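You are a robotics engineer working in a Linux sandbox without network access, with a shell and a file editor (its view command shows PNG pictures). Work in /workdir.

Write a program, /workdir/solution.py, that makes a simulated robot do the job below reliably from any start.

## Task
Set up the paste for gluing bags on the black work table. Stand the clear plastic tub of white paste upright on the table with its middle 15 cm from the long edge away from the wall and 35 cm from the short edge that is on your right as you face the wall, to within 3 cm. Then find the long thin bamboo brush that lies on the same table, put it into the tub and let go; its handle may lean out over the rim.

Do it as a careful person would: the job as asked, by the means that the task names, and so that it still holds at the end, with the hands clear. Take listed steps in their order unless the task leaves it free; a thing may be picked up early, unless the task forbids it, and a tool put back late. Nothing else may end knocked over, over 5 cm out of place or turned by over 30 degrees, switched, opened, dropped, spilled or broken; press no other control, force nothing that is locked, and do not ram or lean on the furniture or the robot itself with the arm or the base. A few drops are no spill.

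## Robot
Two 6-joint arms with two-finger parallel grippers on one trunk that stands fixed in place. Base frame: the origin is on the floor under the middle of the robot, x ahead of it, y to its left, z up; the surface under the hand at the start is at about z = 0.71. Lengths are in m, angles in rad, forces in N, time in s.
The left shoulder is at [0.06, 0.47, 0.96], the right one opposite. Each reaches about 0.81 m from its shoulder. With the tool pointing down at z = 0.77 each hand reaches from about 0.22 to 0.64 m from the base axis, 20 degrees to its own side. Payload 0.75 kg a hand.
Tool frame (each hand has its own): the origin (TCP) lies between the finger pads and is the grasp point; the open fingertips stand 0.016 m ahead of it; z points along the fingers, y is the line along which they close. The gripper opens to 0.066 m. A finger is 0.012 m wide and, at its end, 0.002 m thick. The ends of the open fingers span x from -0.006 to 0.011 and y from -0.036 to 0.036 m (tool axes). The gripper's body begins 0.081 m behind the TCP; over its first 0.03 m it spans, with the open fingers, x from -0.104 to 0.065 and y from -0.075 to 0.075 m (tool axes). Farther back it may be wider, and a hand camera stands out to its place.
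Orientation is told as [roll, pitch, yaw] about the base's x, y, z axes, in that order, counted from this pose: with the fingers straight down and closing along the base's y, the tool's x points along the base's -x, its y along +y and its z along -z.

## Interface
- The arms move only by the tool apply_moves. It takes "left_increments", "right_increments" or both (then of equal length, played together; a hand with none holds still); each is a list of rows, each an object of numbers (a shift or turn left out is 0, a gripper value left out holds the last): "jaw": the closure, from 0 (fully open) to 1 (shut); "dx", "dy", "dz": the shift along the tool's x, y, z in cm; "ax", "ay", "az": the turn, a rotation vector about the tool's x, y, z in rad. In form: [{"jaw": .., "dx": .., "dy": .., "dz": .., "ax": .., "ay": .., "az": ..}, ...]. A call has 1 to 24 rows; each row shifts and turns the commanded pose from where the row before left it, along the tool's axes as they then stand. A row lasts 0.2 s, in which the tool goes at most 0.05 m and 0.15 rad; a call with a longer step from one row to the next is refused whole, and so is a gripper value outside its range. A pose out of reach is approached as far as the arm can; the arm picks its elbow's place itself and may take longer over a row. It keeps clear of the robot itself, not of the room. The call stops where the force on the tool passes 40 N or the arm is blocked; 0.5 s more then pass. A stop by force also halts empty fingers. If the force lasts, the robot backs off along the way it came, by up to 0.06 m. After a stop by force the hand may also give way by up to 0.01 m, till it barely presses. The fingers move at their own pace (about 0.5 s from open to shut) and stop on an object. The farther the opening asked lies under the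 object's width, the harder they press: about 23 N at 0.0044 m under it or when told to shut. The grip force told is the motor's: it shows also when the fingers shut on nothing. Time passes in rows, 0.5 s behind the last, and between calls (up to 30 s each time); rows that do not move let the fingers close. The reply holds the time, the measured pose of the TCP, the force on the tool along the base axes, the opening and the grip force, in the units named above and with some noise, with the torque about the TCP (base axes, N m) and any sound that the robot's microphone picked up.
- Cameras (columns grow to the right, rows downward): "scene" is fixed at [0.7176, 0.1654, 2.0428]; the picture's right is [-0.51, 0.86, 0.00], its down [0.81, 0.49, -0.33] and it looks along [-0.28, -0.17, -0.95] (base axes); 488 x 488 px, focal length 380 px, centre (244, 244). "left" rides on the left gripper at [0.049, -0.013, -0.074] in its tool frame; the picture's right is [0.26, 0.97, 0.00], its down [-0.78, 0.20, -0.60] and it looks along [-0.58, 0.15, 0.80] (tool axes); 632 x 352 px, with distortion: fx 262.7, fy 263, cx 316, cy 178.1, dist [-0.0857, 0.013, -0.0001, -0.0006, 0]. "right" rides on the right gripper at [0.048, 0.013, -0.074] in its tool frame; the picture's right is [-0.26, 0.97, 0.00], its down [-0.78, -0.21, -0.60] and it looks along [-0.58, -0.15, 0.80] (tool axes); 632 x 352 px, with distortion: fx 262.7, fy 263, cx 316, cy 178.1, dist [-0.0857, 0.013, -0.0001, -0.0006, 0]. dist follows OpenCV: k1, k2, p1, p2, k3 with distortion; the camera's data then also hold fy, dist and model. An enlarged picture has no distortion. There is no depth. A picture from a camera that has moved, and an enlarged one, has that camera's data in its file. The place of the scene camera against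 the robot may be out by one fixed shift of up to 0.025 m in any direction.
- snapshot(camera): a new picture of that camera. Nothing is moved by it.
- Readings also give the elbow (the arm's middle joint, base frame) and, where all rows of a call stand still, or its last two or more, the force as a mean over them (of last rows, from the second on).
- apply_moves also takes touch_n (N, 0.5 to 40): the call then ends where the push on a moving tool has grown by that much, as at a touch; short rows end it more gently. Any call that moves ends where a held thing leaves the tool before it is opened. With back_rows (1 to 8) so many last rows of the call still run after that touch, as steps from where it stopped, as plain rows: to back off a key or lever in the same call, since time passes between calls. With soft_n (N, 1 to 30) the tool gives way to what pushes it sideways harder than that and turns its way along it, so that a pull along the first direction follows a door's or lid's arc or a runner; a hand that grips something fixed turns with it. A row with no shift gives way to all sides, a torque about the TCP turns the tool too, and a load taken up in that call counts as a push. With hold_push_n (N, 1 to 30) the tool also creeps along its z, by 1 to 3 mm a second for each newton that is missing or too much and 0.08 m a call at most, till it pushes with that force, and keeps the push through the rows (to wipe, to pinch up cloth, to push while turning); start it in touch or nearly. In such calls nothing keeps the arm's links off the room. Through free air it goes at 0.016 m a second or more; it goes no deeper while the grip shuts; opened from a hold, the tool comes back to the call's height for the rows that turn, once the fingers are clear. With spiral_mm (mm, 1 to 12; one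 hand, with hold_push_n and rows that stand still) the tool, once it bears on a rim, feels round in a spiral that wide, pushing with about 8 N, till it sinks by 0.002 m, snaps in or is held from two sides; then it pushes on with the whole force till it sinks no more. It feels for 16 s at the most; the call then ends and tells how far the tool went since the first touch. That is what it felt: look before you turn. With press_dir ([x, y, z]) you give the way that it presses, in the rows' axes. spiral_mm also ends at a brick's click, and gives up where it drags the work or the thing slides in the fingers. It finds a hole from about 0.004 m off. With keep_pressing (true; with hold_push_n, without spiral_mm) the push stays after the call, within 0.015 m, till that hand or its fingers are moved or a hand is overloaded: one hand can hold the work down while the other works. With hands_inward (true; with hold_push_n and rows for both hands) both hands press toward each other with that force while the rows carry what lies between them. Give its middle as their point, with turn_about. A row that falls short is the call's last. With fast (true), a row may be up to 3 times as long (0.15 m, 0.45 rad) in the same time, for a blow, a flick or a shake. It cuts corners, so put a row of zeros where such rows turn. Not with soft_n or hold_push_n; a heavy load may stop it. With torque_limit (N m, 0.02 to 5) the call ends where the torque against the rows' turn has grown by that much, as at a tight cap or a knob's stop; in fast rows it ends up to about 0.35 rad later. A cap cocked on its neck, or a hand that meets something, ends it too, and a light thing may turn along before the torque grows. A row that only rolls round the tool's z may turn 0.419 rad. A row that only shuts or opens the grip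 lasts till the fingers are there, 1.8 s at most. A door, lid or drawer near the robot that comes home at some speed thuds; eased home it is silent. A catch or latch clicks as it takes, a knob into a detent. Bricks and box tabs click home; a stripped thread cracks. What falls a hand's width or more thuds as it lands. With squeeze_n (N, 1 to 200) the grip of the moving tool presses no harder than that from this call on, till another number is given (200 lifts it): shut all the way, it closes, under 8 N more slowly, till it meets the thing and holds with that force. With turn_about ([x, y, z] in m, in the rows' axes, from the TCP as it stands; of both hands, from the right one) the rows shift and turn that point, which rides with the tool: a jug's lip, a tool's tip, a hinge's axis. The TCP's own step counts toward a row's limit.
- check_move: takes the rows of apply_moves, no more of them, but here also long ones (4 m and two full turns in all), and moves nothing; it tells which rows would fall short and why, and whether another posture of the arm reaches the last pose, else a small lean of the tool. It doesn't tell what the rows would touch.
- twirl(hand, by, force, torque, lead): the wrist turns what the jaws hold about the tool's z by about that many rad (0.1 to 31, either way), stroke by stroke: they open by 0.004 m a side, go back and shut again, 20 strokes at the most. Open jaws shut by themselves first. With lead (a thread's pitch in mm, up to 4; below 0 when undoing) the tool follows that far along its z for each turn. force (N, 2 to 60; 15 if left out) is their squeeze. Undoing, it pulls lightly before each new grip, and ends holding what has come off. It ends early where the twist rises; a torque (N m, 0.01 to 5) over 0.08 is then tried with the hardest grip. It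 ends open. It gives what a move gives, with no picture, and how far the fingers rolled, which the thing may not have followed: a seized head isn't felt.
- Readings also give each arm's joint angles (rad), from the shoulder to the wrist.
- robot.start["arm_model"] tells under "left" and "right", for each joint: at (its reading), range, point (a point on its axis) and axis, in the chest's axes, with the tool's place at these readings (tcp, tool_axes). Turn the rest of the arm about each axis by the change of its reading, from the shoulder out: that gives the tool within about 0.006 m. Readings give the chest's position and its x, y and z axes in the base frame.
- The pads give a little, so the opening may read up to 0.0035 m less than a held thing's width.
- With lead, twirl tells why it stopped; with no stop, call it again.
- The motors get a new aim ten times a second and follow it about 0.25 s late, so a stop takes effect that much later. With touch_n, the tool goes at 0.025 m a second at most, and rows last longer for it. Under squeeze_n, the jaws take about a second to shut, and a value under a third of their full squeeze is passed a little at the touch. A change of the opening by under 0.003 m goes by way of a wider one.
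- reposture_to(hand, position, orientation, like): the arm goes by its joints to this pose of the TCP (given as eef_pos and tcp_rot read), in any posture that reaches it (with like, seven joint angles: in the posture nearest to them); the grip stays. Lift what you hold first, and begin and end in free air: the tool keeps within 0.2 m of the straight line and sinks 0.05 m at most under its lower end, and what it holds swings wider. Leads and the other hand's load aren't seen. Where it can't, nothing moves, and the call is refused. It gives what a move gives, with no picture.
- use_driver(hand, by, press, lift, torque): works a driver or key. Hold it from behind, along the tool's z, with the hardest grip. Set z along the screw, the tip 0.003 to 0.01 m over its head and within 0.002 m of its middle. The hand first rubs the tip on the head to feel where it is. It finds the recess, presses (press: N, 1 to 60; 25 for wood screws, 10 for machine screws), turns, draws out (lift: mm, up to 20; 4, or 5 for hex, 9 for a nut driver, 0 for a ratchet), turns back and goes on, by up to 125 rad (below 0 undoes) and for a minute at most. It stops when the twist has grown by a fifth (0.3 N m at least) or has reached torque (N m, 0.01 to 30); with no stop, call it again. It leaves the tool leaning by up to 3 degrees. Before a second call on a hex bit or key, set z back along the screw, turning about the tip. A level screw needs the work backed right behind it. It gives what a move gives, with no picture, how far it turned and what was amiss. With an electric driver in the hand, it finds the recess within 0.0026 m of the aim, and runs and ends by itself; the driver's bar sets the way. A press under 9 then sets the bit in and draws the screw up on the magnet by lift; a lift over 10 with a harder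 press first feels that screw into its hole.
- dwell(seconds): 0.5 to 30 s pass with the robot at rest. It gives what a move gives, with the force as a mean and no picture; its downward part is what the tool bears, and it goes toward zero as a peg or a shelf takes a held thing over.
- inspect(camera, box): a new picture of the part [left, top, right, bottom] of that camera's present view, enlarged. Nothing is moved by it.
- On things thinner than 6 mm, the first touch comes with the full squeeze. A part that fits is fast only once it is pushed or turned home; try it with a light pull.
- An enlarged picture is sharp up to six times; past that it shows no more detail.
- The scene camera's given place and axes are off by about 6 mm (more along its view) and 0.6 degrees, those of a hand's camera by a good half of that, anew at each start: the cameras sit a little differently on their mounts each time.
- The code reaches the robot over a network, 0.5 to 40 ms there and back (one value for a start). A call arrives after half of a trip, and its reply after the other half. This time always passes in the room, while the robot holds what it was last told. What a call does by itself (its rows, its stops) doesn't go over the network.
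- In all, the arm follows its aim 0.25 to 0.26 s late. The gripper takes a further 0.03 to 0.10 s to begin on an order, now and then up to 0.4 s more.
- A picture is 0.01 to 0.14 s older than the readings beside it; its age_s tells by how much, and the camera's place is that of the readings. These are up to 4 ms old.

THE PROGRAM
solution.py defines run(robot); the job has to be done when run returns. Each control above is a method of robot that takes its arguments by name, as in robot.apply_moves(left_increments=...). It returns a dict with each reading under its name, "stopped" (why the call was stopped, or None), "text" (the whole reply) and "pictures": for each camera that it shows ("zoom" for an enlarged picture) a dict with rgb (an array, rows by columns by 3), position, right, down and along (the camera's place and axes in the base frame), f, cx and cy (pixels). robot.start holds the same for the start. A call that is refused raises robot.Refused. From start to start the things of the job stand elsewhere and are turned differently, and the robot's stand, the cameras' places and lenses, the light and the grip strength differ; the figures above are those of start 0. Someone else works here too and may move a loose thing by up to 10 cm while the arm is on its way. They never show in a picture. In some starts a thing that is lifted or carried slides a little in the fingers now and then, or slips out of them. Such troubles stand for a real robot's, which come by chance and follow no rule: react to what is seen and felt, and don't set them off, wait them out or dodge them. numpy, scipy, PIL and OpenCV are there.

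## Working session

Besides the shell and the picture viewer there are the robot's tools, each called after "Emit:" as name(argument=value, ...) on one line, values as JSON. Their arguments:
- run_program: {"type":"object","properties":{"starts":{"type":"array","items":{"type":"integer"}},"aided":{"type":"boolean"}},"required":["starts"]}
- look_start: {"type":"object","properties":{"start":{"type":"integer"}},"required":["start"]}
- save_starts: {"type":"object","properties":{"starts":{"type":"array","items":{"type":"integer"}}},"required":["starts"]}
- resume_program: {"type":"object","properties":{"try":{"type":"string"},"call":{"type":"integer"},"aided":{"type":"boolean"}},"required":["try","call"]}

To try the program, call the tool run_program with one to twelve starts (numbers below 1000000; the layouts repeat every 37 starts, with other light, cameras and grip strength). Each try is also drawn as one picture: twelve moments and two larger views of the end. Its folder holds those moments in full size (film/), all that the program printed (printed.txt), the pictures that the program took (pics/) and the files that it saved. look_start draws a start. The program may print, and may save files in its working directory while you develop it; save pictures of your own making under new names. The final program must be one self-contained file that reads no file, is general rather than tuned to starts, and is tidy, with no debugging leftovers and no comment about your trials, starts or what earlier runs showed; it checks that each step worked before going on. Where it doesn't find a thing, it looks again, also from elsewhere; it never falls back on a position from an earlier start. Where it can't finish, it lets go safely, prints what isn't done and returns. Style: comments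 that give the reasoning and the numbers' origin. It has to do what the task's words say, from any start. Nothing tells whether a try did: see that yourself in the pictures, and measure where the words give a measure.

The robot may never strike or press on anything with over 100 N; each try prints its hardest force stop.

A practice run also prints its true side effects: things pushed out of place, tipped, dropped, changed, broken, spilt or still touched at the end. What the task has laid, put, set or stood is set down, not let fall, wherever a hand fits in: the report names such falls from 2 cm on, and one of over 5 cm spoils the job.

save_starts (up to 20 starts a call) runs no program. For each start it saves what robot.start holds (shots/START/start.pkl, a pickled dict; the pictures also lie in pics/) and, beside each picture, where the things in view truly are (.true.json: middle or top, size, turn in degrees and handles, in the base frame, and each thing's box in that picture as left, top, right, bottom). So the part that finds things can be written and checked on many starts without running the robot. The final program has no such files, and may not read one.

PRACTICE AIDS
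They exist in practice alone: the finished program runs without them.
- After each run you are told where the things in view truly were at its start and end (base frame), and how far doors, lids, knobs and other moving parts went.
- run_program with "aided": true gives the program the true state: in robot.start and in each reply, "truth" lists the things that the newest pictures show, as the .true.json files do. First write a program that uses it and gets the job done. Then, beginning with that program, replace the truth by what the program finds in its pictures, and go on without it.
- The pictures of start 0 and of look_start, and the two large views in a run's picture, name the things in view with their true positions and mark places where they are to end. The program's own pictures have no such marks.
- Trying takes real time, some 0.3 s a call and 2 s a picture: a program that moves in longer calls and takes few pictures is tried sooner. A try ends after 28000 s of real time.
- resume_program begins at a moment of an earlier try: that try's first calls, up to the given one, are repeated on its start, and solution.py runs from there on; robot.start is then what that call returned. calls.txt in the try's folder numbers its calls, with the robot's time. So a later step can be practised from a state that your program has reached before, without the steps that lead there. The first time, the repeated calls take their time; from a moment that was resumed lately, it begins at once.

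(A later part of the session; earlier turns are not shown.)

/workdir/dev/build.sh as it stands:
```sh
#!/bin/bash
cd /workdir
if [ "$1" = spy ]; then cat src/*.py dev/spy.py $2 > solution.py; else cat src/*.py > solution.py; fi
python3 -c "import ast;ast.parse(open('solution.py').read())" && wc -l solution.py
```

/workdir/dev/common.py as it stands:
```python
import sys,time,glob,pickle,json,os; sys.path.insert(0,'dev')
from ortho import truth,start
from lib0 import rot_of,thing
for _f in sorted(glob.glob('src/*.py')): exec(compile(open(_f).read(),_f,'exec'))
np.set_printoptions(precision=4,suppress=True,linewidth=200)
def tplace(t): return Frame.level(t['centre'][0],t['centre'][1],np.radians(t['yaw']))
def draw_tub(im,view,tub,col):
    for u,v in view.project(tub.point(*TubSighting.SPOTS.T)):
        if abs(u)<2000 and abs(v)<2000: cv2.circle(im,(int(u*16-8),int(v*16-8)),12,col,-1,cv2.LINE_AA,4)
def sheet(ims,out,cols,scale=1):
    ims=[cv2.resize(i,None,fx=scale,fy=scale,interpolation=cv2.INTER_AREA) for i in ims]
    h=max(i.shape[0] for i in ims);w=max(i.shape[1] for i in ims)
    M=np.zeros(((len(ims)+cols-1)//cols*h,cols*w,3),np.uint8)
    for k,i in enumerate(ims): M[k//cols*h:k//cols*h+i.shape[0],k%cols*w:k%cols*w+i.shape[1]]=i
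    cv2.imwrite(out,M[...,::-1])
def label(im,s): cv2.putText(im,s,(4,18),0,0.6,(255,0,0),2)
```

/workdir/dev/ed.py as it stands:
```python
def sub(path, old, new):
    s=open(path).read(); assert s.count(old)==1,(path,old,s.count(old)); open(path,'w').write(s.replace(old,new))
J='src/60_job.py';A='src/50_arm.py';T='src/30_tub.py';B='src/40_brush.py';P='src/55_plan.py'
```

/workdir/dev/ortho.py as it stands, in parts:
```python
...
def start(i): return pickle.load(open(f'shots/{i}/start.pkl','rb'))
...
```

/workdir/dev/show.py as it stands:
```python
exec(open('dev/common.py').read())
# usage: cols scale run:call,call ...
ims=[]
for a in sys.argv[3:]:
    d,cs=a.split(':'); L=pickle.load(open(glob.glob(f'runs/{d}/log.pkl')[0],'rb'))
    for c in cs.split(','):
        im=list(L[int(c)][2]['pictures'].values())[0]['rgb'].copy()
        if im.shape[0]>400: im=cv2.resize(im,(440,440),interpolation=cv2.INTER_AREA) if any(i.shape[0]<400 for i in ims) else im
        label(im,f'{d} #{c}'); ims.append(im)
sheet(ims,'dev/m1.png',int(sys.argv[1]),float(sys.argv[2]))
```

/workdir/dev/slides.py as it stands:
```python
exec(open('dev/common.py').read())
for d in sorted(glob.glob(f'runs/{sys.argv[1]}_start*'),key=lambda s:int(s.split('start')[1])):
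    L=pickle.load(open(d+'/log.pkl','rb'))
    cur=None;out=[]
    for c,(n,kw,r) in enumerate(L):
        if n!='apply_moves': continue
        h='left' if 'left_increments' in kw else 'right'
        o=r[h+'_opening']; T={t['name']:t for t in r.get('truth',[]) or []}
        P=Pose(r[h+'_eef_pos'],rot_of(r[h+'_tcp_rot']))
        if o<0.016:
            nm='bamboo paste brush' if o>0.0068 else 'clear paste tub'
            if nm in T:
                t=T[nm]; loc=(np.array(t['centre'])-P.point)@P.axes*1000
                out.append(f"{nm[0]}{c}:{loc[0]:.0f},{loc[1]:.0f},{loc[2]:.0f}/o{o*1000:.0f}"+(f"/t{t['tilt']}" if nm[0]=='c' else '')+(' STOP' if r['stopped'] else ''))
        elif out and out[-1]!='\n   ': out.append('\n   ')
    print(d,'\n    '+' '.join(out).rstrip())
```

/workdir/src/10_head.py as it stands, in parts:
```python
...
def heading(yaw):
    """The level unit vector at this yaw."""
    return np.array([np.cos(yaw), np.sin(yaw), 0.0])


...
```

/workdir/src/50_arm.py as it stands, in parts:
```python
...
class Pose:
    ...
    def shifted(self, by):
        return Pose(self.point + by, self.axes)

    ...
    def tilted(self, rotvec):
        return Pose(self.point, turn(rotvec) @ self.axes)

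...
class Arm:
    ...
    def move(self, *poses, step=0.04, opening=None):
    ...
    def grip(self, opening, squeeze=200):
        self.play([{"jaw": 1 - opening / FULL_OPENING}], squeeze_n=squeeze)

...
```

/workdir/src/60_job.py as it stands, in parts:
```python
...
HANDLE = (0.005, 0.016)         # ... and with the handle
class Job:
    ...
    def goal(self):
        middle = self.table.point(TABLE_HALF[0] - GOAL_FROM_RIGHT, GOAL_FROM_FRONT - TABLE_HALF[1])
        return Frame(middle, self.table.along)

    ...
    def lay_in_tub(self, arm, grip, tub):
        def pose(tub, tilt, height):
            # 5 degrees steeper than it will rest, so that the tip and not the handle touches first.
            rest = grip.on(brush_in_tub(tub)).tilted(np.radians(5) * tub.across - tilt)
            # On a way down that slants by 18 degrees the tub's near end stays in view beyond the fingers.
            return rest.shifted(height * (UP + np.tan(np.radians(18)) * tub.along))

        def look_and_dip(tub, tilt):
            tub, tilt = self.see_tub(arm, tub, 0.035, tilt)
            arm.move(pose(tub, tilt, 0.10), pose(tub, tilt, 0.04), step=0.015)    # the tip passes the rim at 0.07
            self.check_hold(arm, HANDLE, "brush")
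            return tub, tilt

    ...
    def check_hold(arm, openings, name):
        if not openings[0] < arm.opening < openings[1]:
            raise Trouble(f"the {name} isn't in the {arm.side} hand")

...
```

```bash
cd /workdir && cat runs/011_start47/trace.txt | cut -c1-230; python3 dev/slides.py 011 | cut -c1-400
```

```text
#1 apply t=1.9 l [0.1224, 0.2175, 1.017] o=0.066 F=[3.5, -13.6, 2.2]
#2 apply t=3.9 r [0.1235, -0.2163, 1.0198] o=0.066 F=[3.2, 12.3, 2.9]
#3 snaps scene
#4 snaps scene
#5 inspe
#6 inspe
    survey tub [0.5679 0.1938 0.71  ] -134 off [-303.  -70.] brush (array([ 0.3003, -0.2055,  0.7157]), 135, 0)
#7 check every row is in reach
#8 apply t=10.7 l [0.4612, 0.1704, 0.9188] o=0.066 F=[-12.2, 7.8, 0.2]
#9 snaps left
    see_tub [-15.   3.   1.] yaw 2.6 tilt [ 0.5 -1.4] at [0.5809 0.2023 0.7106]
#10 apply t=12.9 l [0.5224, 0.2539, 0.8268] o=0.066 F=[-1.9, 0.7, 5.0]
#11 snaps left
    see_tub [5. 4. 2.] yaw -0.1 tilt [-0.7 -2.6] at [0.58   0.196  0.7129]
#12 apply t=14.9 l [0.5312, 0.2418, 0.7716] o=0.066 F=[-15.3, 7.4, 3.7]
#13 apply t=15.6 l [0.5328, 0.2382, 0.7693] o=0.066 F=[-14.8, 7.3, 5.4]
#14 snaps left
    see_tub [-21.   0.  -4.] yaw -1.4 tilt [ 1.9 -3.9] at [0.594  0.2111 0.7087]
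#15 apply t=17.2 l [0.5331, 0.2379, 0.7692] o=0.0022 F=[-8.7, 5.1, 5.1] | T [0.585, 0.199, 0.746] y-135 t0 z0.71
#16 apply t=18.1 l [0.5278, 0.2404, 0.7702] o=0.0022 F=[2.3, -1.0, -8.4] | T [0.579, 0.201, 0.746] y-135 t1 z0.709
#17 apply t=19.1 l [0.5298, 0.2394, 0.7864] o=0.0022 F=[1.4, -0.4, -11.7] | T [0.581, 0.201, 0.762] y-134 t1 z0.724
#18 apply t=19.8 l [0.5335, 0.2379, 0.796] o=0.0022 F=[11.8, -4.3, -8.6] | T [0.586, 0.199, 0.772] y-134 t0 z0.737
#19 apply t=23.5 l [0.3795, -0.0256, 0.8163] o=0.0022 F=[-10.9, 18.8, 1.4] | T [0.433, -0.066, 0.789] y-135 t2 z0.751
#20 apply t=24.4 l [0.3722, -0.0272, 0.7976] o=0.0022 F=[-10.4, 20.6, 0.8] | T [0.425, -0.068, 0.768] y-135 t2 z0.73
#21 apply t=29.8 l [0.3724, -0.0309, 0.775] o=0.0022 F=[-3.9, 7.3, 7.5] push | T [0.425, -0.071, 0.747] y-135 t1 z0.709
#22 apply t=34.3 l [0.3724, -0.0313, 0.7745] o=0.0022 F=[-4.8, 8.4, 7.6] push | T [0.425, -0.072, 0.746] y-135 t1 z0.709
#23 apply t=35.2 l [0.3717, -0.031, 0.7708] o=0.0504 F=[-1.1, 2.2, 5.3] | T [0.425, -0.072, 0.745] y-135 t0 z0.71
#24 apply t=36.9 l [0.358, -0.0122, 0.8501] o=0.0504 F=[0.7, 0.8, -9.0]
#25 apply t=39.5 l [0.1238, 0.2169, 1.0114] o=0.066 F=[4.0, -13.0, 1.4]
#26 snaps scene
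#27 inspe
#28 inspe
    survey tub [ 0.425  -0.0724  0.71  ] -135 off [ 2. 12.] brush (array([ 0.3133, -0.197 ,  0.7157]), 135, 0)
#29 check every row is in reach
#30 apply t=45.5 r [0.3882, -0.2745, 0.8402] o=0.066 F=[-12.3, -5.8, 3.2]
#31 snaps right
    see_brush [-4.  5.  0.] yaw 2.0 tilt [0.6 0.6] at [ 0.3128 -0.203   0.7157]
#32 apply t=47.8 r [0.3033, -0.2036, 0.7786] o=0.0341 F=[-2.7, -2.9, 7.2]
#33 snaps right
    see_brush [ 9. -2.  0.] yaw 0.4 tilt [0.6 0.6] at [ 0.3078 -0.1951  0.7157]
#34 apply t=49.1 r [0.302, -0.1982, 0.7387] o=0.0341 F=[-6.7, -8.6, 7.5] | B [0.233, -0.257, 0.715] y135 t0 z0.709
#35 snaps right
Looking again: the brush isn't where it was.
#36 apply t=51.5 r [0.2977, -0.2132, 0.8721] o=0.0341 F=[-1.5, 0.7, -9.9]
#37 apply t=55.8 r [0.1199, -0.2226, 1.0162] o=0.066 F=[1.1, 1.1, -9.2]
#38 snaps scene
#39 inspe
#40 inspe
    survey tub [ 0.4245 -0.0784  0.71  ] -135 off [ 2. 12.] brush (array([ 0.235 , -0.2659,  0.7157]), 135, 0)
#41 check every row is in reach
#42 apply t=61.7 r [0.3104, -0.3423, 0.8412] o=0.066 F=[-8.2, -3.8, 4.0]
#43 snaps right
    see_brush [0. 1. 0.] yaw 2.5 tilt [0.6 0.6] at [ 0.2342 -0.2662  0.7157]
#44 apply t=63.8 r [0.2618, -0.2706, 0.7763] o=0.0341 F=[4.3, 1.1, 5.8]
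#45 snaps right
    see_brush [ 4. -1.  0.] yaw -0.2 tilt [0.6 0.6] at [ 0.2323 -0.2623  0.7157]
#46 apply t=65.1 r [0.2505, -0.2683, 0.7381] o=0.0341 F=[4.8, 1.4, 6.1]
#47 apply t=65.8 r [0.2467, -0.2702, 0.7362] o=0.0341 F=[4.2, 2.3, 5.4]
#48 snaps right
    see_brush [15. -1.  0.] yaw 0.2 tilt [0.6 0.6] at [ 0.2249 -0.2542  0.7157]
#49 apply t=68.8 r [0.2439, -0.27, 0.7285] o=0.0337 F=[5.3, 0.5, 12.0] push
#50 apply t=69.7 r [0.2437, -0.2698, 0.7274] o=0.0194 F=[8.7, 2.0, 10.5]
#51 apply t=71.2 r [0.2436, -0.2698, 0.7274] o=0.0194 F=[4.6, -0.4, 13.1] push
#52 apply t=72.2 r [0.2433, -0.2694, 0.727] o=0.0088 F=[2.0, 0.4, 7.8] | B [0.232, -0.258, 0.715] y135 t5 z0.709
#53 apply t=74.8 r [0.2392, -0.2722, 0.8778] o=0.0 F=[1.1, 1.8, 4.5] STOP stopped in row 9 (right hand): the held thing left the tool; the commanded pose is now the measured one [stopped in row 9 (right hand): the held thing left 
Looking again: the right arm stopped: stopped in row 9 (right hand): the held thing left the tool; the commanded pose is now the measured one.
#54 apply t=76.3 r [0.2589, -0.2782, 0.9222] o=0.0 F=[-0.6, 1.6, -10.9] | B [0.301, -0.317, 0.715] y151 t0 z0.709
#55 apply t=80.9 r [0.1196, -0.2221, 1.0092] o=0.066 F=[2.8, 1.4, -9.7]
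#56 snaps scene
#57 inspe
#58 inspe
    survey tub [ 0.4236 -0.0784  0.71  ] -135 off [ 2. 12.] brush (array([ 0.3024, -0.3244,  0.7157]), 151, 0)
#59 check every row is in reach
#60 apply t=87.1 r [0.3899, -0.3786, 0.8327] o=0.066 F=[-12.5, -2.1, 3.1]
#61 snaps right
    see_brush [-1.  2.  0.] yaw 2.1 tilt [-0.3 -0.5] at [ 0.3024 -0.3265  0.7157]
#62 apply t=89.3 r [0.3003, -0.3251, 0.7723] o=0.0341 F=[4.6, 1.0, 6.8]
#63 snaps right
    see_brush [ 6. -6.  0.] yaw 0.2 tilt [-0.3 -0.5] at [ 0.2997 -0.3184  0.7157]
#64 apply t=90.5 r [0.2939, -0.317, 0.7402] o=0.0341 F=[1.6, -0.7, 7.3]
#65 snaps right
    see_brush [10. -2.  0.] yaw 0.1 tilt [-0.3 -0.5] at [ 0.2974 -0.3151  0.7157]
#66 apply t=93.5 r [0.292, -0.3162, 0.7306] o=0.0341 F=[1.8, -0.2, 6.7] push
#67 apply t=94.4 r [0.2915, -0.3161, 0.7301] o=0.02 F=[-2.4, -1.6, 5.3]
#68 apply t=95.9 r [0.2903, -0.3167, 0.7265] o=0.02 F=[-0.6, -1.7, 6.9] push
#69 apply t=96.8 r [0.2908, -0.3163, 0.7262] o=0.0086 F=[2.2, -0.2, 6.3] | B [0.299, -0.321, 0.715] y151 t1 z0.709
#70 apply t=99.5 r [0.285, -0.318, 0.8795] o=0.0 F=[0.1, 0.4, 4.2] STOP stopped in row 9 (right hand): the held thing left the tool; the commanded pose is now the measured one [stopped in row 9 (right hand): the held thing left th
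Looking again: the right arm stopped: stopped in row 9 (right hand): the held thing left the tool; the commanded pose is now the measured one.
#71 apply t=101.0 r [0.2927, -0.3237, 0.9276] o=0.0 F=[0.5, 0.3, -10.2]
#72 apply t=105.7 r [0.1208, -0.2217, 1.0132] o=0.066 F=[-0.2, -5.6, -8.1]
#73 snaps scene
#74 inspe
#75 inspe
    survey tub [ 0.4238 -0.0806  0.71  ] -135 off [ 2. 12.] brush (array([ 0.2925, -0.3295,  0.7157]), 151, 0)
#76 check every row is in reach
#77 apply t=112.1 r [0.3838, -0.3833, 0.835] o=0.066 F=[-11.3, -2.9, 3.3]
#78 snaps right
    see_brush [0. 0. 0.] yaw 2.3 tilt [-0.2 -0.3] at [ 0.2923 -0.3298  0.7157]
#79 apply t=114.3 r [0.2906, -0.3269, 0.7716] o=0.0339 F=[3.8, 1.4, 6.3]
#80 snaps right
    see_brush [ 8. -7.  0.] yaw -0.1 tilt [-0.2 -0.3] at [ 0.2883 -0.3202  0.7157]
#81 apply t=115.5 r [0.2826, -0.3203, 0.74] o=0.0339 F=[-2.4, -3.1, 6.9]
#82 apply t=116.2 r [0.2826, -0.3199, 0.7371] o=0.0339 F=[-7.6, -5.6, 7.7]
#83 apply t=116.9 r [0.286, -0.3182, 0.7371] o=0.0339 F=[-8.5, -5.7, 5.3]
#84 snaps right
    see_brush [14. -2.  0.] yaw 0.1 tilt [-0.2 -0.3] at [ 0.2835 -0.3153  0.7157]
#85 apply t=119.9 r [0.2854, -0.3178, 0.7291] o=0.0339 F=[-6.3, -5.8, 8.0] push
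#86 apply t=120.6 r [0.2869, -0.3167, 0.7289] o=0.0198 F=[-0.9, -1.3, 6.0]
#87 apply t=122.1 r [0.2858, -0.3169, 0.7258] o=0.02 F=[-5.7, -2.6, 9.0] push
#88 apply t=123.0 r [0.2858, -0.3171, 0.7257] o=0.0086 F=[-5.5, -4.3, 10.5] | B [0.291, -0.32, 0.716] y150 t45 z0.708
#89 apply t=125.3 r [0.2821, -0.3187, 0.8787] o=0.0086 F=[0.1, 0.4, -11.1] | B [0.285, -0.318, 0.869] y150 t46 z0.821
#90 apply t=129.1 r [0.411, -0.0936, 0.8882] o=0.0086 F=[-21.4, -24.0, -2.7] | B [0.403, -0.1, 0.882] y49 t65 z0.779
#91 snaps right
    see_tub [16.  8.  2.] yaw -0.2 tilt [7.1 2. ] at [ 0.4293 -0.0637  0.7121]
#92 apply t=131.4 r [0.4056, -0.0899, 0.8102] o=0.0086 F=[10.6, 11.3, 4.8] | T [0.439, -0.059, 0.745] y-134 t0 z0.71 | B [0.397, -0.097, 0.804] y42 t56 z0.711
#93 snaps right
    see_tub [14.  1. -1.] yaw 2.8 tilt [8.7 3.4] at [ 0.4388 -0.053   0.7113]
#94 apply t=132.6 r [0.4044, -0.0906, 0.8078] o=0.0095 F=[7.6, 8.6, 1.6] | B [0.396, -0.098, 0.802] y42 t55 z0.711
#95 apply t=133.7 r [0.4059, -0.0874, 0.7841] o=0.0095 F=[-12.8, -15.5, 4.8] | B [0.397, -0.095, 0.777] y45 t47 z0.711
#96 apply t=134.4 r [0.4066, -0.0881, 0.7767] o=0.0095 F=[-17.5, -21.3, 5.2] | B [0.398, -0.096, 0.77] y46 t46 z0.711
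#97 apply t=135.3 r [0.4079, -0.0868, 0.776] o=0.0306 F=[3.5, 4.2, 3.4] | B [0.402, -0.093, 0.767] y45 t49 z0.711
#98 apply t=137.0 r [0.4008, -0.0848, 0.8494] o=0.0306 F=[2.4, 0.9, -7.7]
#99 apply t=139.5 r [0.1234, -0.2158, 1.0133] o=0.066 F=[3.3, 12.3, 2.9]
#100 snaps scene
#101 inspe
#102 inspe
    survey tub [ 0.4371 -0.0677  0.71  ] -133 off [-17.  12.] brush (array([ 0.3988, -0.1017,  0.7652]), 46, -22)
Done: the tub stands 21 mm from its place, with the brush in it.
runs/011_start20 
    c15:1,76,59/o4/t1 c16:-0,76,60/o4/t3 c17:0,75,61/o4/t4 c18:-0,75,61/o4/t3 c19:1,74,61/o4/t2 c20:0,74,61/o4/t2 c21:0,75,60/o4/t3 c22:1,74,61/o4/t3 c23:1,75,60/o4/t2 c24:1,76,60/o4/t2 
    b42:17,-0,11/o8 b43:16,-1,12/o8 b44:16,-2,11/o8 b46:16,-2,10/o8 b48:16,-2,11/o9 b49:16,-2,11/o9 b50:16,-1,9/o10 b51:16,-1,8/o10
runs/011_start21 
    c15:3,67,67/o5/t1 c16:1,66,68/o5/t2 c17:1,64,70/o5/t5 c18:1,63,71/o5/t5 c19:9,75,63/o4/t3 c20:9,74,62/o4/t2 c21:9,75,63/o4/t2 c22:9,74,63/o4/t2 c23:10,75,63/o4/t2 c24:9,76,62/o4/t1 
    b51:18,-1,9/o8 b52:19,-2,16/o8 b53:24,-3,14/o8 b55:25,-4,14/o8 b57:25,-4,14/o9 b58:25,-4,13/o9 b59:25,-5,10/o10
runs/011_start22 
    c15:-5,71,53/o5/t0 c16:-5,69,56/o5/t3 c17:-5,68,56/o5/t5 c18:-5,69,57/o5/t4 c19:-5,76,56/o5/t1 c20:-5,75,57/o5/t2 c21:-6,75,57/o5/t1 c22:-5,75,57/o5/t2 c23:-6,75,56/o5/t2 c24:-6,77,55/o5/t1 
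    b54:-8,-3,8/o9 c55:-19,301,119/o0/t0 STOP c56:-23,300,169/o0/t0 
    b72:-10,-2,7/o9 b73:-11,-2,7/o9 b74:-8,-3,5/o9 b76:-6,-4,5/o9 b78:-6,-4,5/o9 b79:-6,-4,4/o9 b80:-5,-4,3/o10
runs/011_start31 
    c16:-9,78,55/o6/t0 c17:-9,75,59/o5/t4 c18:-8,73,61/o5/t5 c19:-9,72,60/o5/t5 c20:-9,74,61/o5/t3 c21:-9,74,61/o5/t3 c22:-8,74,61/o5/t4 c23:-9,74,61/o5/t3 c24:-9,74,62/o5/t4 c25:-9,75,60/o5/t3 c26:-9,75,61/o5/t3 
    b56:16,-2,9/o8 b57:16,-1,9/o8 b58:19,1,9/o8 b60:19,3,10/o8 b62:19,3,10/o9 b63:19,3,9/o9 b64:19,3,10/o9
runs/011_start32 
    c15:-14,-79,50/o6/t0 c16:-11,-77,54/o5/t3 c17:-13,-75,55/o5/t5 c18:-6,-77,54/o5/t5 c19:-6,-77,55/o5/t5 c20:-6,-78,53/o5/t3 c21:-6,-78,52/o5/t3 
    c37:-5,81,50/o6/t0 c38:-5,79,54/o4/t4 c39:-4,78,55/o4/t5 c40:-5,78,55/o4/t5 c41:-4,77,54/o4/t4 c42:-5,78,55/o4/t4 c43:-5,78,54/o4/t3 
    b61:41,0,8/o8 b62:41,0,8/o8 b63:38,3,9/o8 b65:37,3,8/o8 b67:37,3,9/o9 b68:38,4,3/o10 b69:35,5,-8/o7
runs/011_start33 
    c15:14,-79,63/o6/t0 c16:15,-76,66/o5/t4 c17:14,-75,67/o5/t5 c18:14,-75,67/o5/t4 c19:15,-78,66/o5/t3 c20:15,-78,66/o5/t3 c21:16,-78,65/o5/t2 c22:16,-78,65/o5/t2 
    b40:-12,-0,11/o9 b41:-12,-1,11/o9 b42:-12,-0,11/o9 b43:-11,-0,12/o9 b45:-12,-0,12/o9 b47:-12,0,12/o10 b48:-12,0,11/o9 b49:-11,-0,9/o10 b50:-11,-1,9/o9 b51:-12,0,7/o10
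runs/011_start34 
    c15:11,-83,57/o4/t0 c16:12,-81,60/o4/t3 c17:12,-80,60/o4/t2 c18:7,-69,63/o4/t6 c19:7,-69,64/o4/t5 c20:8,-69,63/o4/t4 c21:8,-69,63/o4/t4 
    b52:17,-3,10/o8 b53:17,-1,10/o8 b54:21,-1,14/o8 b56:23,-0,14/o8 b58:22,-0,14/o9 b59:22,-0,15/o9
runs/011_start35 
    c15:-1,75,72/o5/t1 c16:-2,73,73/o5/t3 c17:-3,72,74/o4/t5 c18:-2,72,74/o4/t4 c19:1,69,71/o4/t4 c20:0,69,70/o4/t4 c21:0,70,70/o4/t4 c22:1,70,70/o4/t5 c23:1,71,70/o4/t4 c24:2,71,69/o4/t4 
    b42:7,3,10/o9 b43:6,0,11/o9 b44:3,-3,7/o9 b46:4,-3,9/o9 b48:4,-4,8/o9 b49:4,-3,9/o9 b50:4,-3,8/o9
runs/011_start36 
    c15:14,79,62/o4/t1 c16:15,79,61/o4/t1 c17:15,78,63/o4/t1 c18:15,76,63/o4/t0 c19:15,77,62/o4/t1 c20:15,76,64/o4/t2 c21:16,78,62/o4/t2 
    b50:-15,1,9/o8 b51:-16,-0,8/o8 b52:-16,1,10/o8 b54:-17,3,10/o8 b56:-16,3,10/o9 b57:-16,3,11/o9 b58:-17,3,11/o9
runs/011_start38 
    c26:1,-79,60/o5/t1 c27:1,-77,62/o4/t4 c28:0,-75,64/o4/t5 c29:-0,-75,63/o4/t4 c30:-1,-76,63/o4/t4 c31:-0,-75,64/o4/t4 c32:0,-76,62/o4/t3 c33:1,-77,62/o4/t3 
    b51:21,-3,10/o8 b52:22,-2,9/o8 b53:28,1,12/o8 b55:28,2,12/o8 b57:28,2,13/o9 c58:-44,1,1/o6/t0 STOP
runs/011_start47 
    c15:-6,-56,39/o2/t0 c16:-6,-57,39/o2/t1 c17:-6,-56,39/o2/t1 c18:-6,-56,41/o2/t0 c19:-5,-55,47/o2/t2 c20:-5,-56,47/o2/t2 c21:-6,-55,45/o2/t1 c22:-6,-55,46/o2/t1 
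    b52:-11,-3,16/o9 c53:33,-294,67/o0/t0 STOP c54:30,-299,106/o0/t0 
    b69:11,1,9/o9 c70:42,-286,121/o0/t0 STOP c71:46,-292,163/o0/t0 
    b88:8,0,9/o9 b89:4,-2,9/o9 b90:8,1,9/o9 b92:8,2,10/o9 b94:8,1,9/o10 b95:8,2,11/o10 b96:8,2,10/o10
runs/011_start57 
    c15:1,77,61/o5/t0 c16:1,75,64/o4/t3 c17:0,74,64/o4/t3 c18:0,75,64/o4/t3 c19:1,73,65/o4/t2 c20:2,74,64/o4/t2 c21:2,74,64/o4/t3 c22:1,73,64/o4/t3 c23:1,74,63/o4/t2 c24:1,75,63/o4/t1 
    b42:12,3,9/o9 b43:8,2,9/o9 b44:7,-1,11/o9 b46:7,-0,11/o9 b48:7,-0,11/o10 b49:7,-0,10/o10 b50:6,-0,5/o10
```

View /workdir/runs/011_start47/film.png

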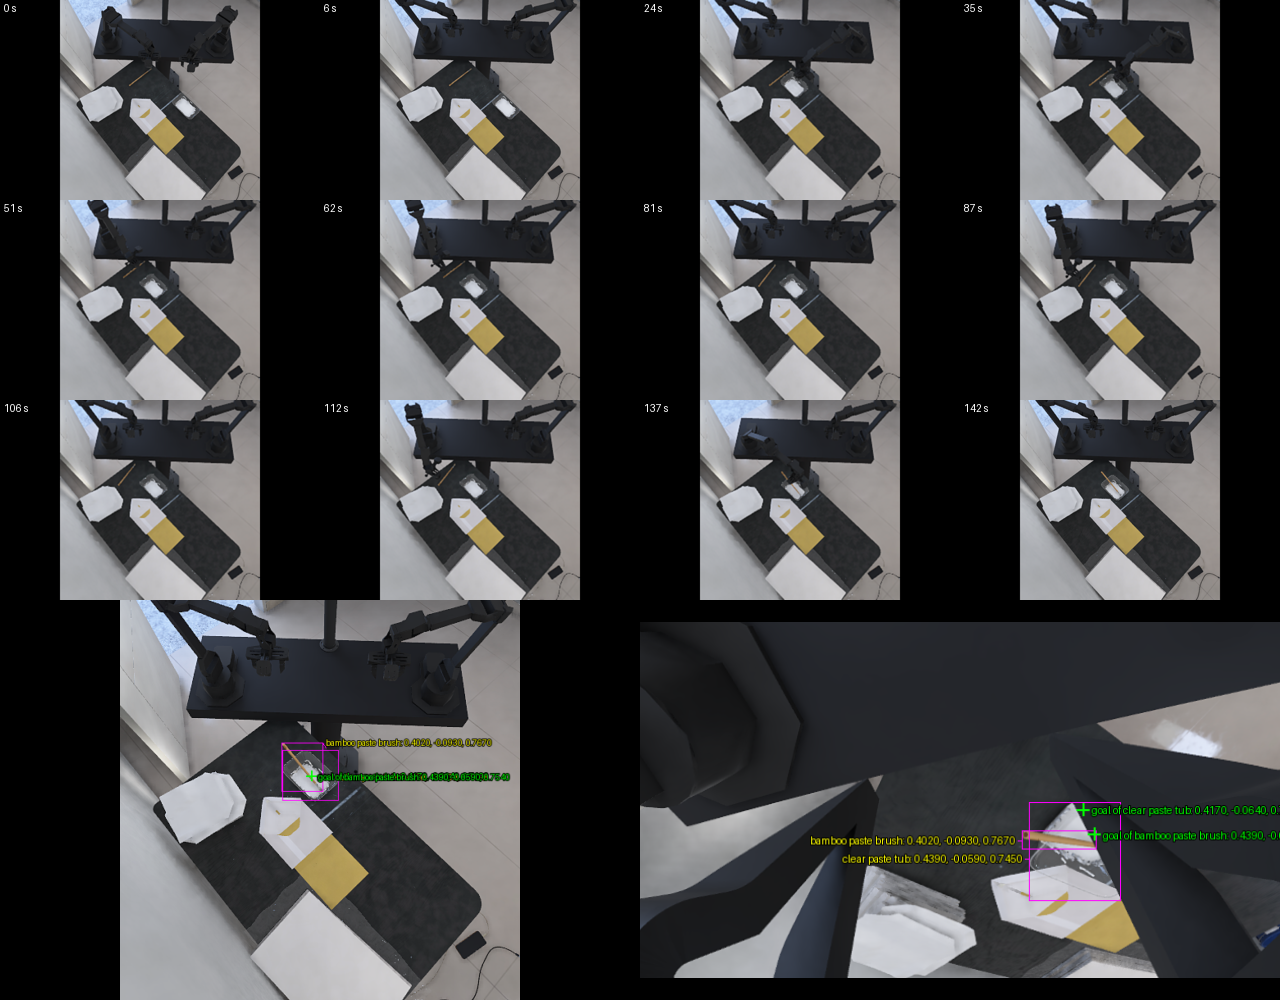

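```bash
cd /workdir && cat > dev/droop.py <<'E'
exec(open('dev/common.py').read())
for d in sorted(sum((glob.glob(f'runs/{a}_start*') for a in sys.argv[1:]),[])):
    L=pickle.load(open(d+'/log.pkl','rb'));out=[]
    tub0=None
    for c,(n,kw,r) in enumerate(L):
        if n!='apply_moves': continue
        h='left' if 'left_increments' in kw else 'right'
        o=r[h+'_opening']; T={t['name']:t for t in r.get('truth',[]) or []}
        b=T.get('bamboo paste brush')
        if 0.0068<o<0.016 and b and r[h+'_eef_pos'][2]>0.85:
            out.append(f"#{c}:{np.degrees(np.arcsin(np.clip((b['centre'][2]-b['foot_top_z'][0]-0.005)/0.13,-1,1))):.0f}(t{b['tilt']})")
    print(d[5:],' '.join(out))
E
python3 dev/droop.py 008 009 010 011; python3 - <<'E'
import pickle
L=pickle.load(open('/workdir/runs/011_start47/log.pkl','rb'))
print([t for t in L[90][2]['truth'] if 'brush' in t['name']])
E
python3 dev/show.py 3 0.9 011_start47:88,89,90,91,92,93
```

```text
008_start0 #43:28(t29) #45:32(t33) #46:31(t31)
008_start1 
008_start10 #56:27(t28) #58:30(t30) #59:3(t3)
008_start12 #43:27(t28) #45:26(t26) #46:25(t25)
008_start2 #44:27(t27) #46:29(t30) #47:28(t29)
008_start3 #45:28(t28) #47:29(t29) #71:27(t28) #73:29(t29) #111:27(t27) #113:29(t29) #137:27(t28) #139:29(t29) #140:0(t1) #163:28(t28) #165:29(t29)
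008_start4 #45:28(t28) #47:31(t31) #48:29(t30)
008_start5 #57:27(t27) #59:29(t29) #83:27(t27) #85:28(t29) #110:28(t28) #112:29(t30) #137:28(t28) #139:31(t30) #165:28(t28) #167:29(t29)
008_start6 #41:27(t27) #43:27(t27) #44:25(t25) #46:24(t24) #70:27(t28) #72:25(t25) #73:24(t24)
008_start7 #46:10(t10) #48:12(t12) #49:12(t12)
008_start8 #55:27(t27) #57:27(t28) #58:26(t27) #60:25(t25) #61:2(t2) #85:27(t27) #87:27(t27) #88:27(t27)
008_start9 #43:30(t30) #45:31(t31) #46:30(t30)
009_start1 #19:2(t10) #20:2(t2) #66:3(t15) #67:28(t29)
009_start10 #43:8(t8) #44:19(t20) #48:23(t23) #66:1(t1) #67:27(t28)
009_start13 #42:2(t2) #43:26(t25)
009_start14 #46:1(t1) #47:25(t25)
009_start15 #41:2(t3) #42:25(t25)
009_start16 #43:2(t2) #44:26(t26)
009_start17 #40:1(t3) #41:32(t32)
009_start18 #43:1(t8) #44:28(t28)
009_start19 #53:2(t3) #54:31(t31)
009_start20 #46:12(t13) #47:15(t15)
009_start3 #43:1(t3) #44:28(t28)
009_start5 #42:2(t2) #43:28(t28) #73:1(t2) #74:28(t28)
010_start20 #52:1(t3) #53:27(t27)
010_start21 #51:3(t2) #52:32(t32)
010_start22 #55:1(t3) #56:26(t27) #60:25(t25) #61:7(t7) #82:2(t4) #83:27(t28)
010_start23 #39:1(t1) #40:28(t28)
010_start24 #63:1(t3) #64:25(t24)
010_start25 #42:1(t1) #43:30(t30)
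010_start26 #42:1(t4) #43:25(t25)
010_start27 #51:1(t4) #52:26(t26)
010_start28 #40:2(t2) #41:27(t27)
010_start29 #40:2(t2) #41:28(t28)
010_start30 #43:1(t12) #44:26(t27)
010_start31 #52:2(t2) #53:29(t30)
011_start20 #43:1(t2) #44:27(t28)
011_start21 #52:10(t10) #53:20(t20)
011_start22 #73:2(t3) #74:26(t27)
011_start31 #57:2(t2) #58:28(t28)
011_start32 #62:1(t5) #63:25(t24)
011_start33 #41:1(t1) #42:27(t28) #43:28(t29)
011_start34 #53:2(t2) #54:27(t28)
011_start35 #43:2(t3) #44:33(t32)
011_start36 #51:2(t2) #52:26(t26)
011_start38 #52:2(t9) #53:26(t26)
011_start47 #89:19(t46) #90:49(t65)
011_start57 #43:0(t1) #44:28(t29)
[{'name': 'bamboo paste brush', 'centre': [0.403, -0.1, 0.882], 'size': [0.26, 0.012, 0.011], 'yaw': 49.0, 'tilt': 65, 'foot_top_z': [0.779, 0.985]}]Traceback (most recent call last):
  File "/workdir/dev/show.py", line 7, in <module>
    im=list(L[int(c)][2]['pictures'].values())[0]['rgb'].copy()
       ~~~~~~~~~~~~~~~~~~~~~~~~~~~~~~~~~~~~~~~^^^
IndexError: list index out of range
```

```bash
cd /workdir && python3 - <<'E'
exec(open('dev/ed.py').read())
sub(J,'''            arm.move(pose(tub, tilt, 0.10), pose(tub, tilt, 0.04), step=0.015)    # the tip passes the rim at 0.07
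''','''            # The tip passes the rim at 0.07. At 0.05 it clears the floor even if it has sagged by 20 degrees.
            arm.move(pose(tub, tilt, 0.10), pose(tub, tilt, 0.05), step=0.015)
''')
E
cat > dev/fault.py <<'E'

# ---- development only: injected faults, chosen by the tub's first x in mm ----
_state = {}
def _mode(self):
    return _state.setdefault('mode', FAULT)
_sd = Job.set_down_brush
_cb = Job.carry_brush
_ck = Job.check_hold
def _carry(self, arm, pose):
    _cb(self, arm, pose)
    if _mode(self) == 'drop' and not _state.get('done') and np.linalg.norm((pose.point - self.goal.middle)[:2]) < 0.1:
        _state['done'] = True
        rng = np.random.default_rng(int(abs(self.robot.start['right_eef_pos'][0]) * 1e4) + int(self.table.middle[0] * 1e5))
        arm.move(arm.aim.shifted(np.r_[rng.uniform(-0.03, 0.03, 2), 0]).tilted(np.r_[0, 0, rng.uniform(-0.6, 0.6)]))
        print('FAULT drop')
        arm.grip(0.03); arm.grip(0)
        self.check_hold(arm, HANDLE, 'brush')
Job.carry_brush = _carry
_goal = Job.goal.fget
def _g(self):
    g = _goal(self)
    if _mode(self) == 'shift' and not _state.get('done'):
        if self.brush_laid: _state['done'] = True; print('FAULT shift')
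        else:
            rng = np.random.default_rng(int(self.robot.start['right_ft_force'][0] * 10 + 100) + int(self.robot.start['left_ft_force'][0] * 1000 + 10000))
            return g.shifted(0.04 * heading(rng.uniform(0, 7)))
    return g
Job.goal = property(_g)
ROUNDS = 9
E
(echo "FAULT='shift'"; cat dev/fault.py) > /tmp/f.py; dev/build.sh spy /tmp/f.py
python3 - <<'E'
exec(open('dev/common.py').read())
for d in sorted(glob.glob('runs/011_start*')):
    L=pickle.load(open(d+'/log.pkl','rb'))
    for c,(n,kw,r) in enumerate(L):
        if n=='apply_moves' and 'hold_push_n' in kw:
            h='left' if 'left_increments' in kw else 'right'
            if r[h+'_opening']<0.0068 and 'hold_push_n' not in L[c+1][1]:
                s=[l[2] for l in L[:c] if l[0]=='apply_moves' and 'squeeze_n' in l[1]][-1]
                def T(r):
                    t=[t for t in r.get('truth',[]) or [] if t['name']=='clear paste tub']
                    return (t[0]['tilt'],t[0]['foot_top_z'][0],t[0]['centre'][2]) if t else None
                print(d[5:],h,'start',s[h+'_eef_pos'][2],'after',r[h+'_eef_pos'][2],r[h+'_ft_force'][2],T(r))
E
```

```text
1363 solution.py
011_start20 right start 0.7677 after 0.7715 7.9 (2, 0.708, 0.748)
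011_start21 right start 0.776 after 0.7675 8.4 (1, 0.709, 0.746)
011_start22 right start 0.7655 after 0.7643 9.3 (1, 0.71, 0.746)
011_start31 right start 0.7663 after 0.7741 7.0 (3, 0.708, 0.748)
011_start32 left start 0.7644 after 0.7707 6.1 (3, 0.708, 0.749)
011_start32 right start 0.7633 after 0.7706 8.4 (3, 0.707, 0.749)
011_start33 left start 0.7714 after 0.7736 7.1 (2, 0.709, 0.747)
011_start34 left start 0.7654 after 0.7792 6.9 (4, 0.706, 0.75)
011_start35 right start 0.7767 after 0.7806 7.3 (4, 0.707, 0.75)
011_start36 right start 0.7707 after 0.771 7.2 (2, 0.709, 0.747)
011_start38 left start 0.7692 after 0.7741 7.0 (3, 0.707, 0.749)
011_start47 left start 0.7692 after 0.7745 7.6 (1, 0.709, 0.746)
011_start57 right start 0.7684 after 0.7721 7.6 (1, 0.709, 0.747)
```

Emit:
run_program(starts=[39,40,41,42,43,44,47,45], aided=true)

```text
start 39: the program ran to its end; ended at 105 s after 75 calls; force stops 0; side effects: none; picture: runs/012_start39/film.png
truly, at the start (base frame, m): clear paste tub middle [0.364, 0.035, 0.745], turned -90.0 degrees; black work table top [0.61, 0.15, 0.71], turned -90.0 degrees; bamboo paste brush middle [0.456, -0.3, 0.715], turned -172.0 degrees; unfinished paper bag middle [0.598, 0.015, 0.712], its own corners [[0.594, -0.05, 0.716], [0.602, -0.05, 0.716], [0.703, 0.15, 0.711], [0.493, 0.15, 0.711]], 85% lying open; yellow card former middle [0.598, 0.142, 0.711], turned 0.0 degrees; paper bag middle [0.772, -0.248, 0.79], its own corners [[0.705, -0.236, 0.792], [0.704, -0.244, 0.792], [0.891, -0.369, 0.79], [0.916, -0.16, 0.789]], 81% lying open; paper bag middle [0.808, -0.278, 0.793], its own corners [[0.741, -0.268, 0.794], [0.743, -0.26, 0.794], [0.96, -0.203, 0.792], [0.916, -0.409, 0.788]],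 80% lying open; paper bag middle [0.817, -0.255, 0.769], turned 81.0 degrees; paper bag middle [0.815, -0.265, 0.763], turned 83.0 degrees; paper bag middle [0.828, -0.257, 0.786], turned 83.0 degrees
truly, at the end (base frame, m): clear paste tub middle [0.396, -0.102, 0.745], turned -92.0 degrees; black work table top [0.61, 0.15, 0.71], turned -90.0 degrees; bamboo paste brush middle [0.399, -0.052, 0.766], turned -90.0 degrees
#0 start | T [0.364, 0.035, 0.745] y-90 t0 z0.71 | B [0.456, -0.3, 0.715] y-172 t0 z0.709
FAULT shift
Done: the tub stands 6 mm from its place, with the brush in it.

start 40: the program ran to its end; ended at 108 s after 77 calls; force stops 0; side effects: none; picture: runs/012_start40/film.png
truly, at the start (base frame, m): clear paste tub middle [0.327, 0.095, 0.745], turned -90.0 degrees; black work table top [0.609, 0.15, 0.71], turned -90.0 degrees; bamboo paste brush middle [0.556, -0.231, 0.715], turned 111.0 degrees; yellow card former middle [0.598, 0.143, 0.711], turned 0.0 degrees; unfinished paper bag middle [0.598, 0.015, 0.712], its own corners [[0.594, -0.05, 0.716], [0.602, -0.05, 0.716], [0.703, 0.15, 0.711], [0.493, 0.15, 0.711]], 85% lying open; paper bag middle [0.772, -0.248, 0.79], its own corners [[0.705, -0.236, 0.792], [0.704, -0.244, 0.792], [0.891, -0.369, 0.79], [0.916, -0.16, 0.789]], 81% lying open
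truly, at the end (base frame, m): clear paste tub middle [0.399, -0.11, 0.745], turned -92.0 degrees; black work table top [0.609, 0.15, 0.71], turned -90.0 degrees; bamboo paste brush middle [0.393, -0.159, 0.766], turned 86.0 degrees
#0 start | T [0.327, 0.095, 0.745] y-90 t0 z0.71 | B [0.556, -0.231, 0.715] y111 t0 z0.709
FAULT shift
Done: the tub stands 13 mm from its place, with the brush in it.

start 41: the program ran to its end; ended at 135 s after 96 calls; force stops 0; side effects: none; picture: runs/012_start41/film.png
truly, at the start (base frame, m): clear paste tub middle [0.352, 0.271, 0.745], turned -90.0 degrees; black work table top [0.61, 0.15, 0.71], turned -90.0 degrees; bamboo paste brush middle [0.49, -0.359, 0.715], turned -77.0 degrees; unfinished paper bag middle [0.598, 0.015, 0.712], its own corners [[0.594, -0.05, 0.716], [0.602, -0.05, 0.716], [0.703, 0.15, 0.711], [0.493, 0.15, 0.711]], 85% lying open; yellow card former middle [0.598, 0.142, 0.711], turned 0.0 degrees; paper bag middle [0.772, -0.248, 0.79], its own corners [[0.705, -0.236, 0.792], [0.704, -0.244, 0.792], [0.891, -0.369, 0.79], [0.916, -0.16, 0.789]], 81% lying open
truly, at the end (base frame, m): clear paste tub middle [0.4, -0.108, 0.745], turned -90.0 degrees; black work table top [0.61, 0.15, 0.71], turned -90.0 degrees; bamboo paste brush middle [0.399, -0.158, 0.766], turned 88.0 degrees
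#0 start | T [0.352, 0.271, 0.745] y-90 t0 z0.71 | B [0.49, -0.359, 0.715] y-77 t0 z0.709
Looking again: the brush isn't in the right hand.
Looking again: the right arm stopped: stopped in row 1 (right hand): the held thing left the tool; the command
FAULT shift
Done: the tub stands 15 mm from its place, with the brush in it.

start 42: the program ran to its end; ended at 106 s after 79 calls; force stops 0; side effects: none; picture: runs/012_start42/film.png
truly, at the start (base frame, m): clear paste tub middle [0.357, 0.107, 0.745], turned -90.0 degrees; black work table top [0.61, 0.2, 0.71], turned -90.0 degrees; bamboo paste brush middle [0.482, -0.285, 0.715], turned 25.0 degrees; yellow card former middle [0.598, 0.192, 0.711], turned 0.0 degrees; unfinished paper bag middle [0.598, 0.065, 0.712], its own corners [[0.594, 0.0, 0.716], [0.602, 0.0, 0.716], [0.703, 0.2, 0.711], [0.493, 0.2, 0.711]], 85% lying open
truly, at the end (base frame, m): clear paste tub middle [0.393, -0.049, 0.745], turned -91.0 degrees; black work table top [0.61, 0.2, 0.71], turned -90.0 degrees; bamboo paste brush middle [0.385, -0.098, 0.766], turned 85.0 degrees
#0 start | T [0.357, 0.107, 0.745] y-90 t0 z0.71 | B [0.482, -0.285, 0.715] y25 t0 z0.709
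FAULT shift
Done: the tub stands 7 mm from its place, with the brush in it.

start 43: the program ran to its end; ended at 130 s after 93 calls; force stops 0; side effects: none; picture: runs/012_start43/film.png
truly, at the start (base frame, m): clear paste tub middle [0.338, 0.23, 0.745], turned -90.0 degrees; black work table top [0.609, 0.15, 0.71], turned -90.0 degrees; bamboo paste brush middle [0.564, -0.216, 0.715], turned 109.0 degrees; yellow card former middle [0.598, 0.143, 0.711], turned 0.0 degrees; unfinished paper bag middle [0.598, 0.015, 0.712], its own corners [[0.594, -0.05, 0.716], [0.602, -0.05, 0.716], [0.703, 0.15, 0.711], [0.493, 0.15, 0.711]], 85% lying open
truly, at the end (base frame, m): clear paste tub middle [0.396, -0.098, 0.745], turned -94.0 degrees; black work table top [0.609, 0.15, 0.71], turned -90.0 degrees; bamboo paste brush middle [0.394, -0.048, 0.766], turned -90.0 degrees
#0 start | T [0.338, 0.23, 0.745] y-90 t0 z0.71 | B [0.564, -0.216, 0.715] y109 t0 z0.709
Looking again: the right arm stopped: stopped in row 9 (right hand): the held thing left the tool; the command
FAULT shift
Done: the tub stands 7 mm from its place, with the brush in it.

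start 44: the program ran to its end; ended at 172 s after 123 calls; force stops 1, the hardest at 40 N; side effects: none; picture: runs/012_start44/film.png
truly, at the start (base frame, m): clear paste tub middle [0.406, 0.128, 0.745], turned -90.0 degrees; black work table top [0.61, 0.1, 0.71], turned -90.0 degrees; bamboo paste brush middle [0.479, -0.396, 0.715], turned 105.0 degrees; unfinished paper bag middle [0.598, -0.035, 0.712], its own corners [[0.594, -0.1, 0.716], [0.602, -0.1, 0.716], [0.703, 0.1, 0.711], [0.493, 0.1, 0.711]], 85% lying open; yellow card former middle [0.598, 0.092, 0.711], turned 0.0 degrees
truly, at the end (base frame, m): clear paste tub middle [0.399, -0.144, 0.745], turned -90.0 degrees; black work table top [0.61, 0.1, 0.71], turned -90.0 degrees; bamboo paste brush middle [0.391, -0.194, 0.766], turned 88.0 degrees
#0 start | T [0.406, 0.128, 0.745] y-90 t0 z0.71 | B [0.479, -0.396, 0.715] y105 t0 z0.709
Looking again: the brush isn't where it was.
Looking again: the right arm stopped: stopped in row 1 (right hand): the force on the tool passed its limit at
FAULT shift
Looking again: the left arm stayed short of its aim.
Done: the tub stands 10 mm from its place, with the brush in it.

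start 47: the program ran to its end; ended at 106 s after 75 calls; force stops 0; side effects: none; picture: runs/012_start47/film.png
truly, at the start (base frame, m): clear paste tub middle [0.583, 0.2, 0.745], turned -135.0 degrees; black work table top [0.749, -0.042, 0.71], turned -135.0 degrees; bamboo paste brush middle [0.311, -0.195, 0.715], turned 134.0 degrees; unfinished paper bag middle [0.645, -0.129, 0.712], its own corners [[0.597, -0.172, 0.716], [0.602, -0.178, 0.716], [0.815, -0.108, 0.711], [0.666, 0.041, 0.711]], 85% lying open
truly, at the end (base frame, m): clear paste tub middle [0.419, -0.057, 0.745], turned -136.0 degrees; black work table top [0.749, -0.042, 0.71], turned -135.0 degrees; bamboo paste brush middle [0.386, -0.095, 0.766], turned 46.0 degrees
#0 start | T [0.583, 0.2, 0.745] y-135 t0 z0.71 | B [0.311, -0.195, 0.715] y134 t0 z0.709
FAULT shift
Done: the tub stands 5 mm from its place, with the brush in it.

start 45: the program ran to its end; ended at 100 s after 74 calls; force stops 0; side effects: none; picture: runs/012_start45/film.png
truly, at the start (base frame, m): clear paste tub middle [0.318, 0.103, 0.745], turned -90.0 degrees; black work table top [0.609, 0.15, 0.71], turned -90.0 degrees; bamboo paste brush middle [0.425, -0.262, 0.715], turned 174.0 degrees; yellow card former middle [0.598, 0.143, 0.711], turned 0.0 degrees; unfinished paper bag middle [0.598, 0.015, 0.712], its own corners [[0.594, -0.05, 0.716], [0.602, -0.05, 0.716], [0.703, 0.15, 0.711], [0.493, 0.15, 0.711]], 85% lying open
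truly, at the end (base frame, m): clear paste tub middle [0.392, -0.097, 0.745], turned -93.0 degrees; black work table top [0.609, 0.15, 0.71], turned -90.0 degrees; bamboo paste brush middle [0.386, -0.047, 0.766], turned -92.0 degrees
#0 start | T [0.318, 0.103, 0.745] y-90 t0 z0.71 | B [0.425, -0.262, 0.715] y174 t0 z0.709
FAULT shift
Done: the tub stands 2 mm from its place, with the brush in it.
```

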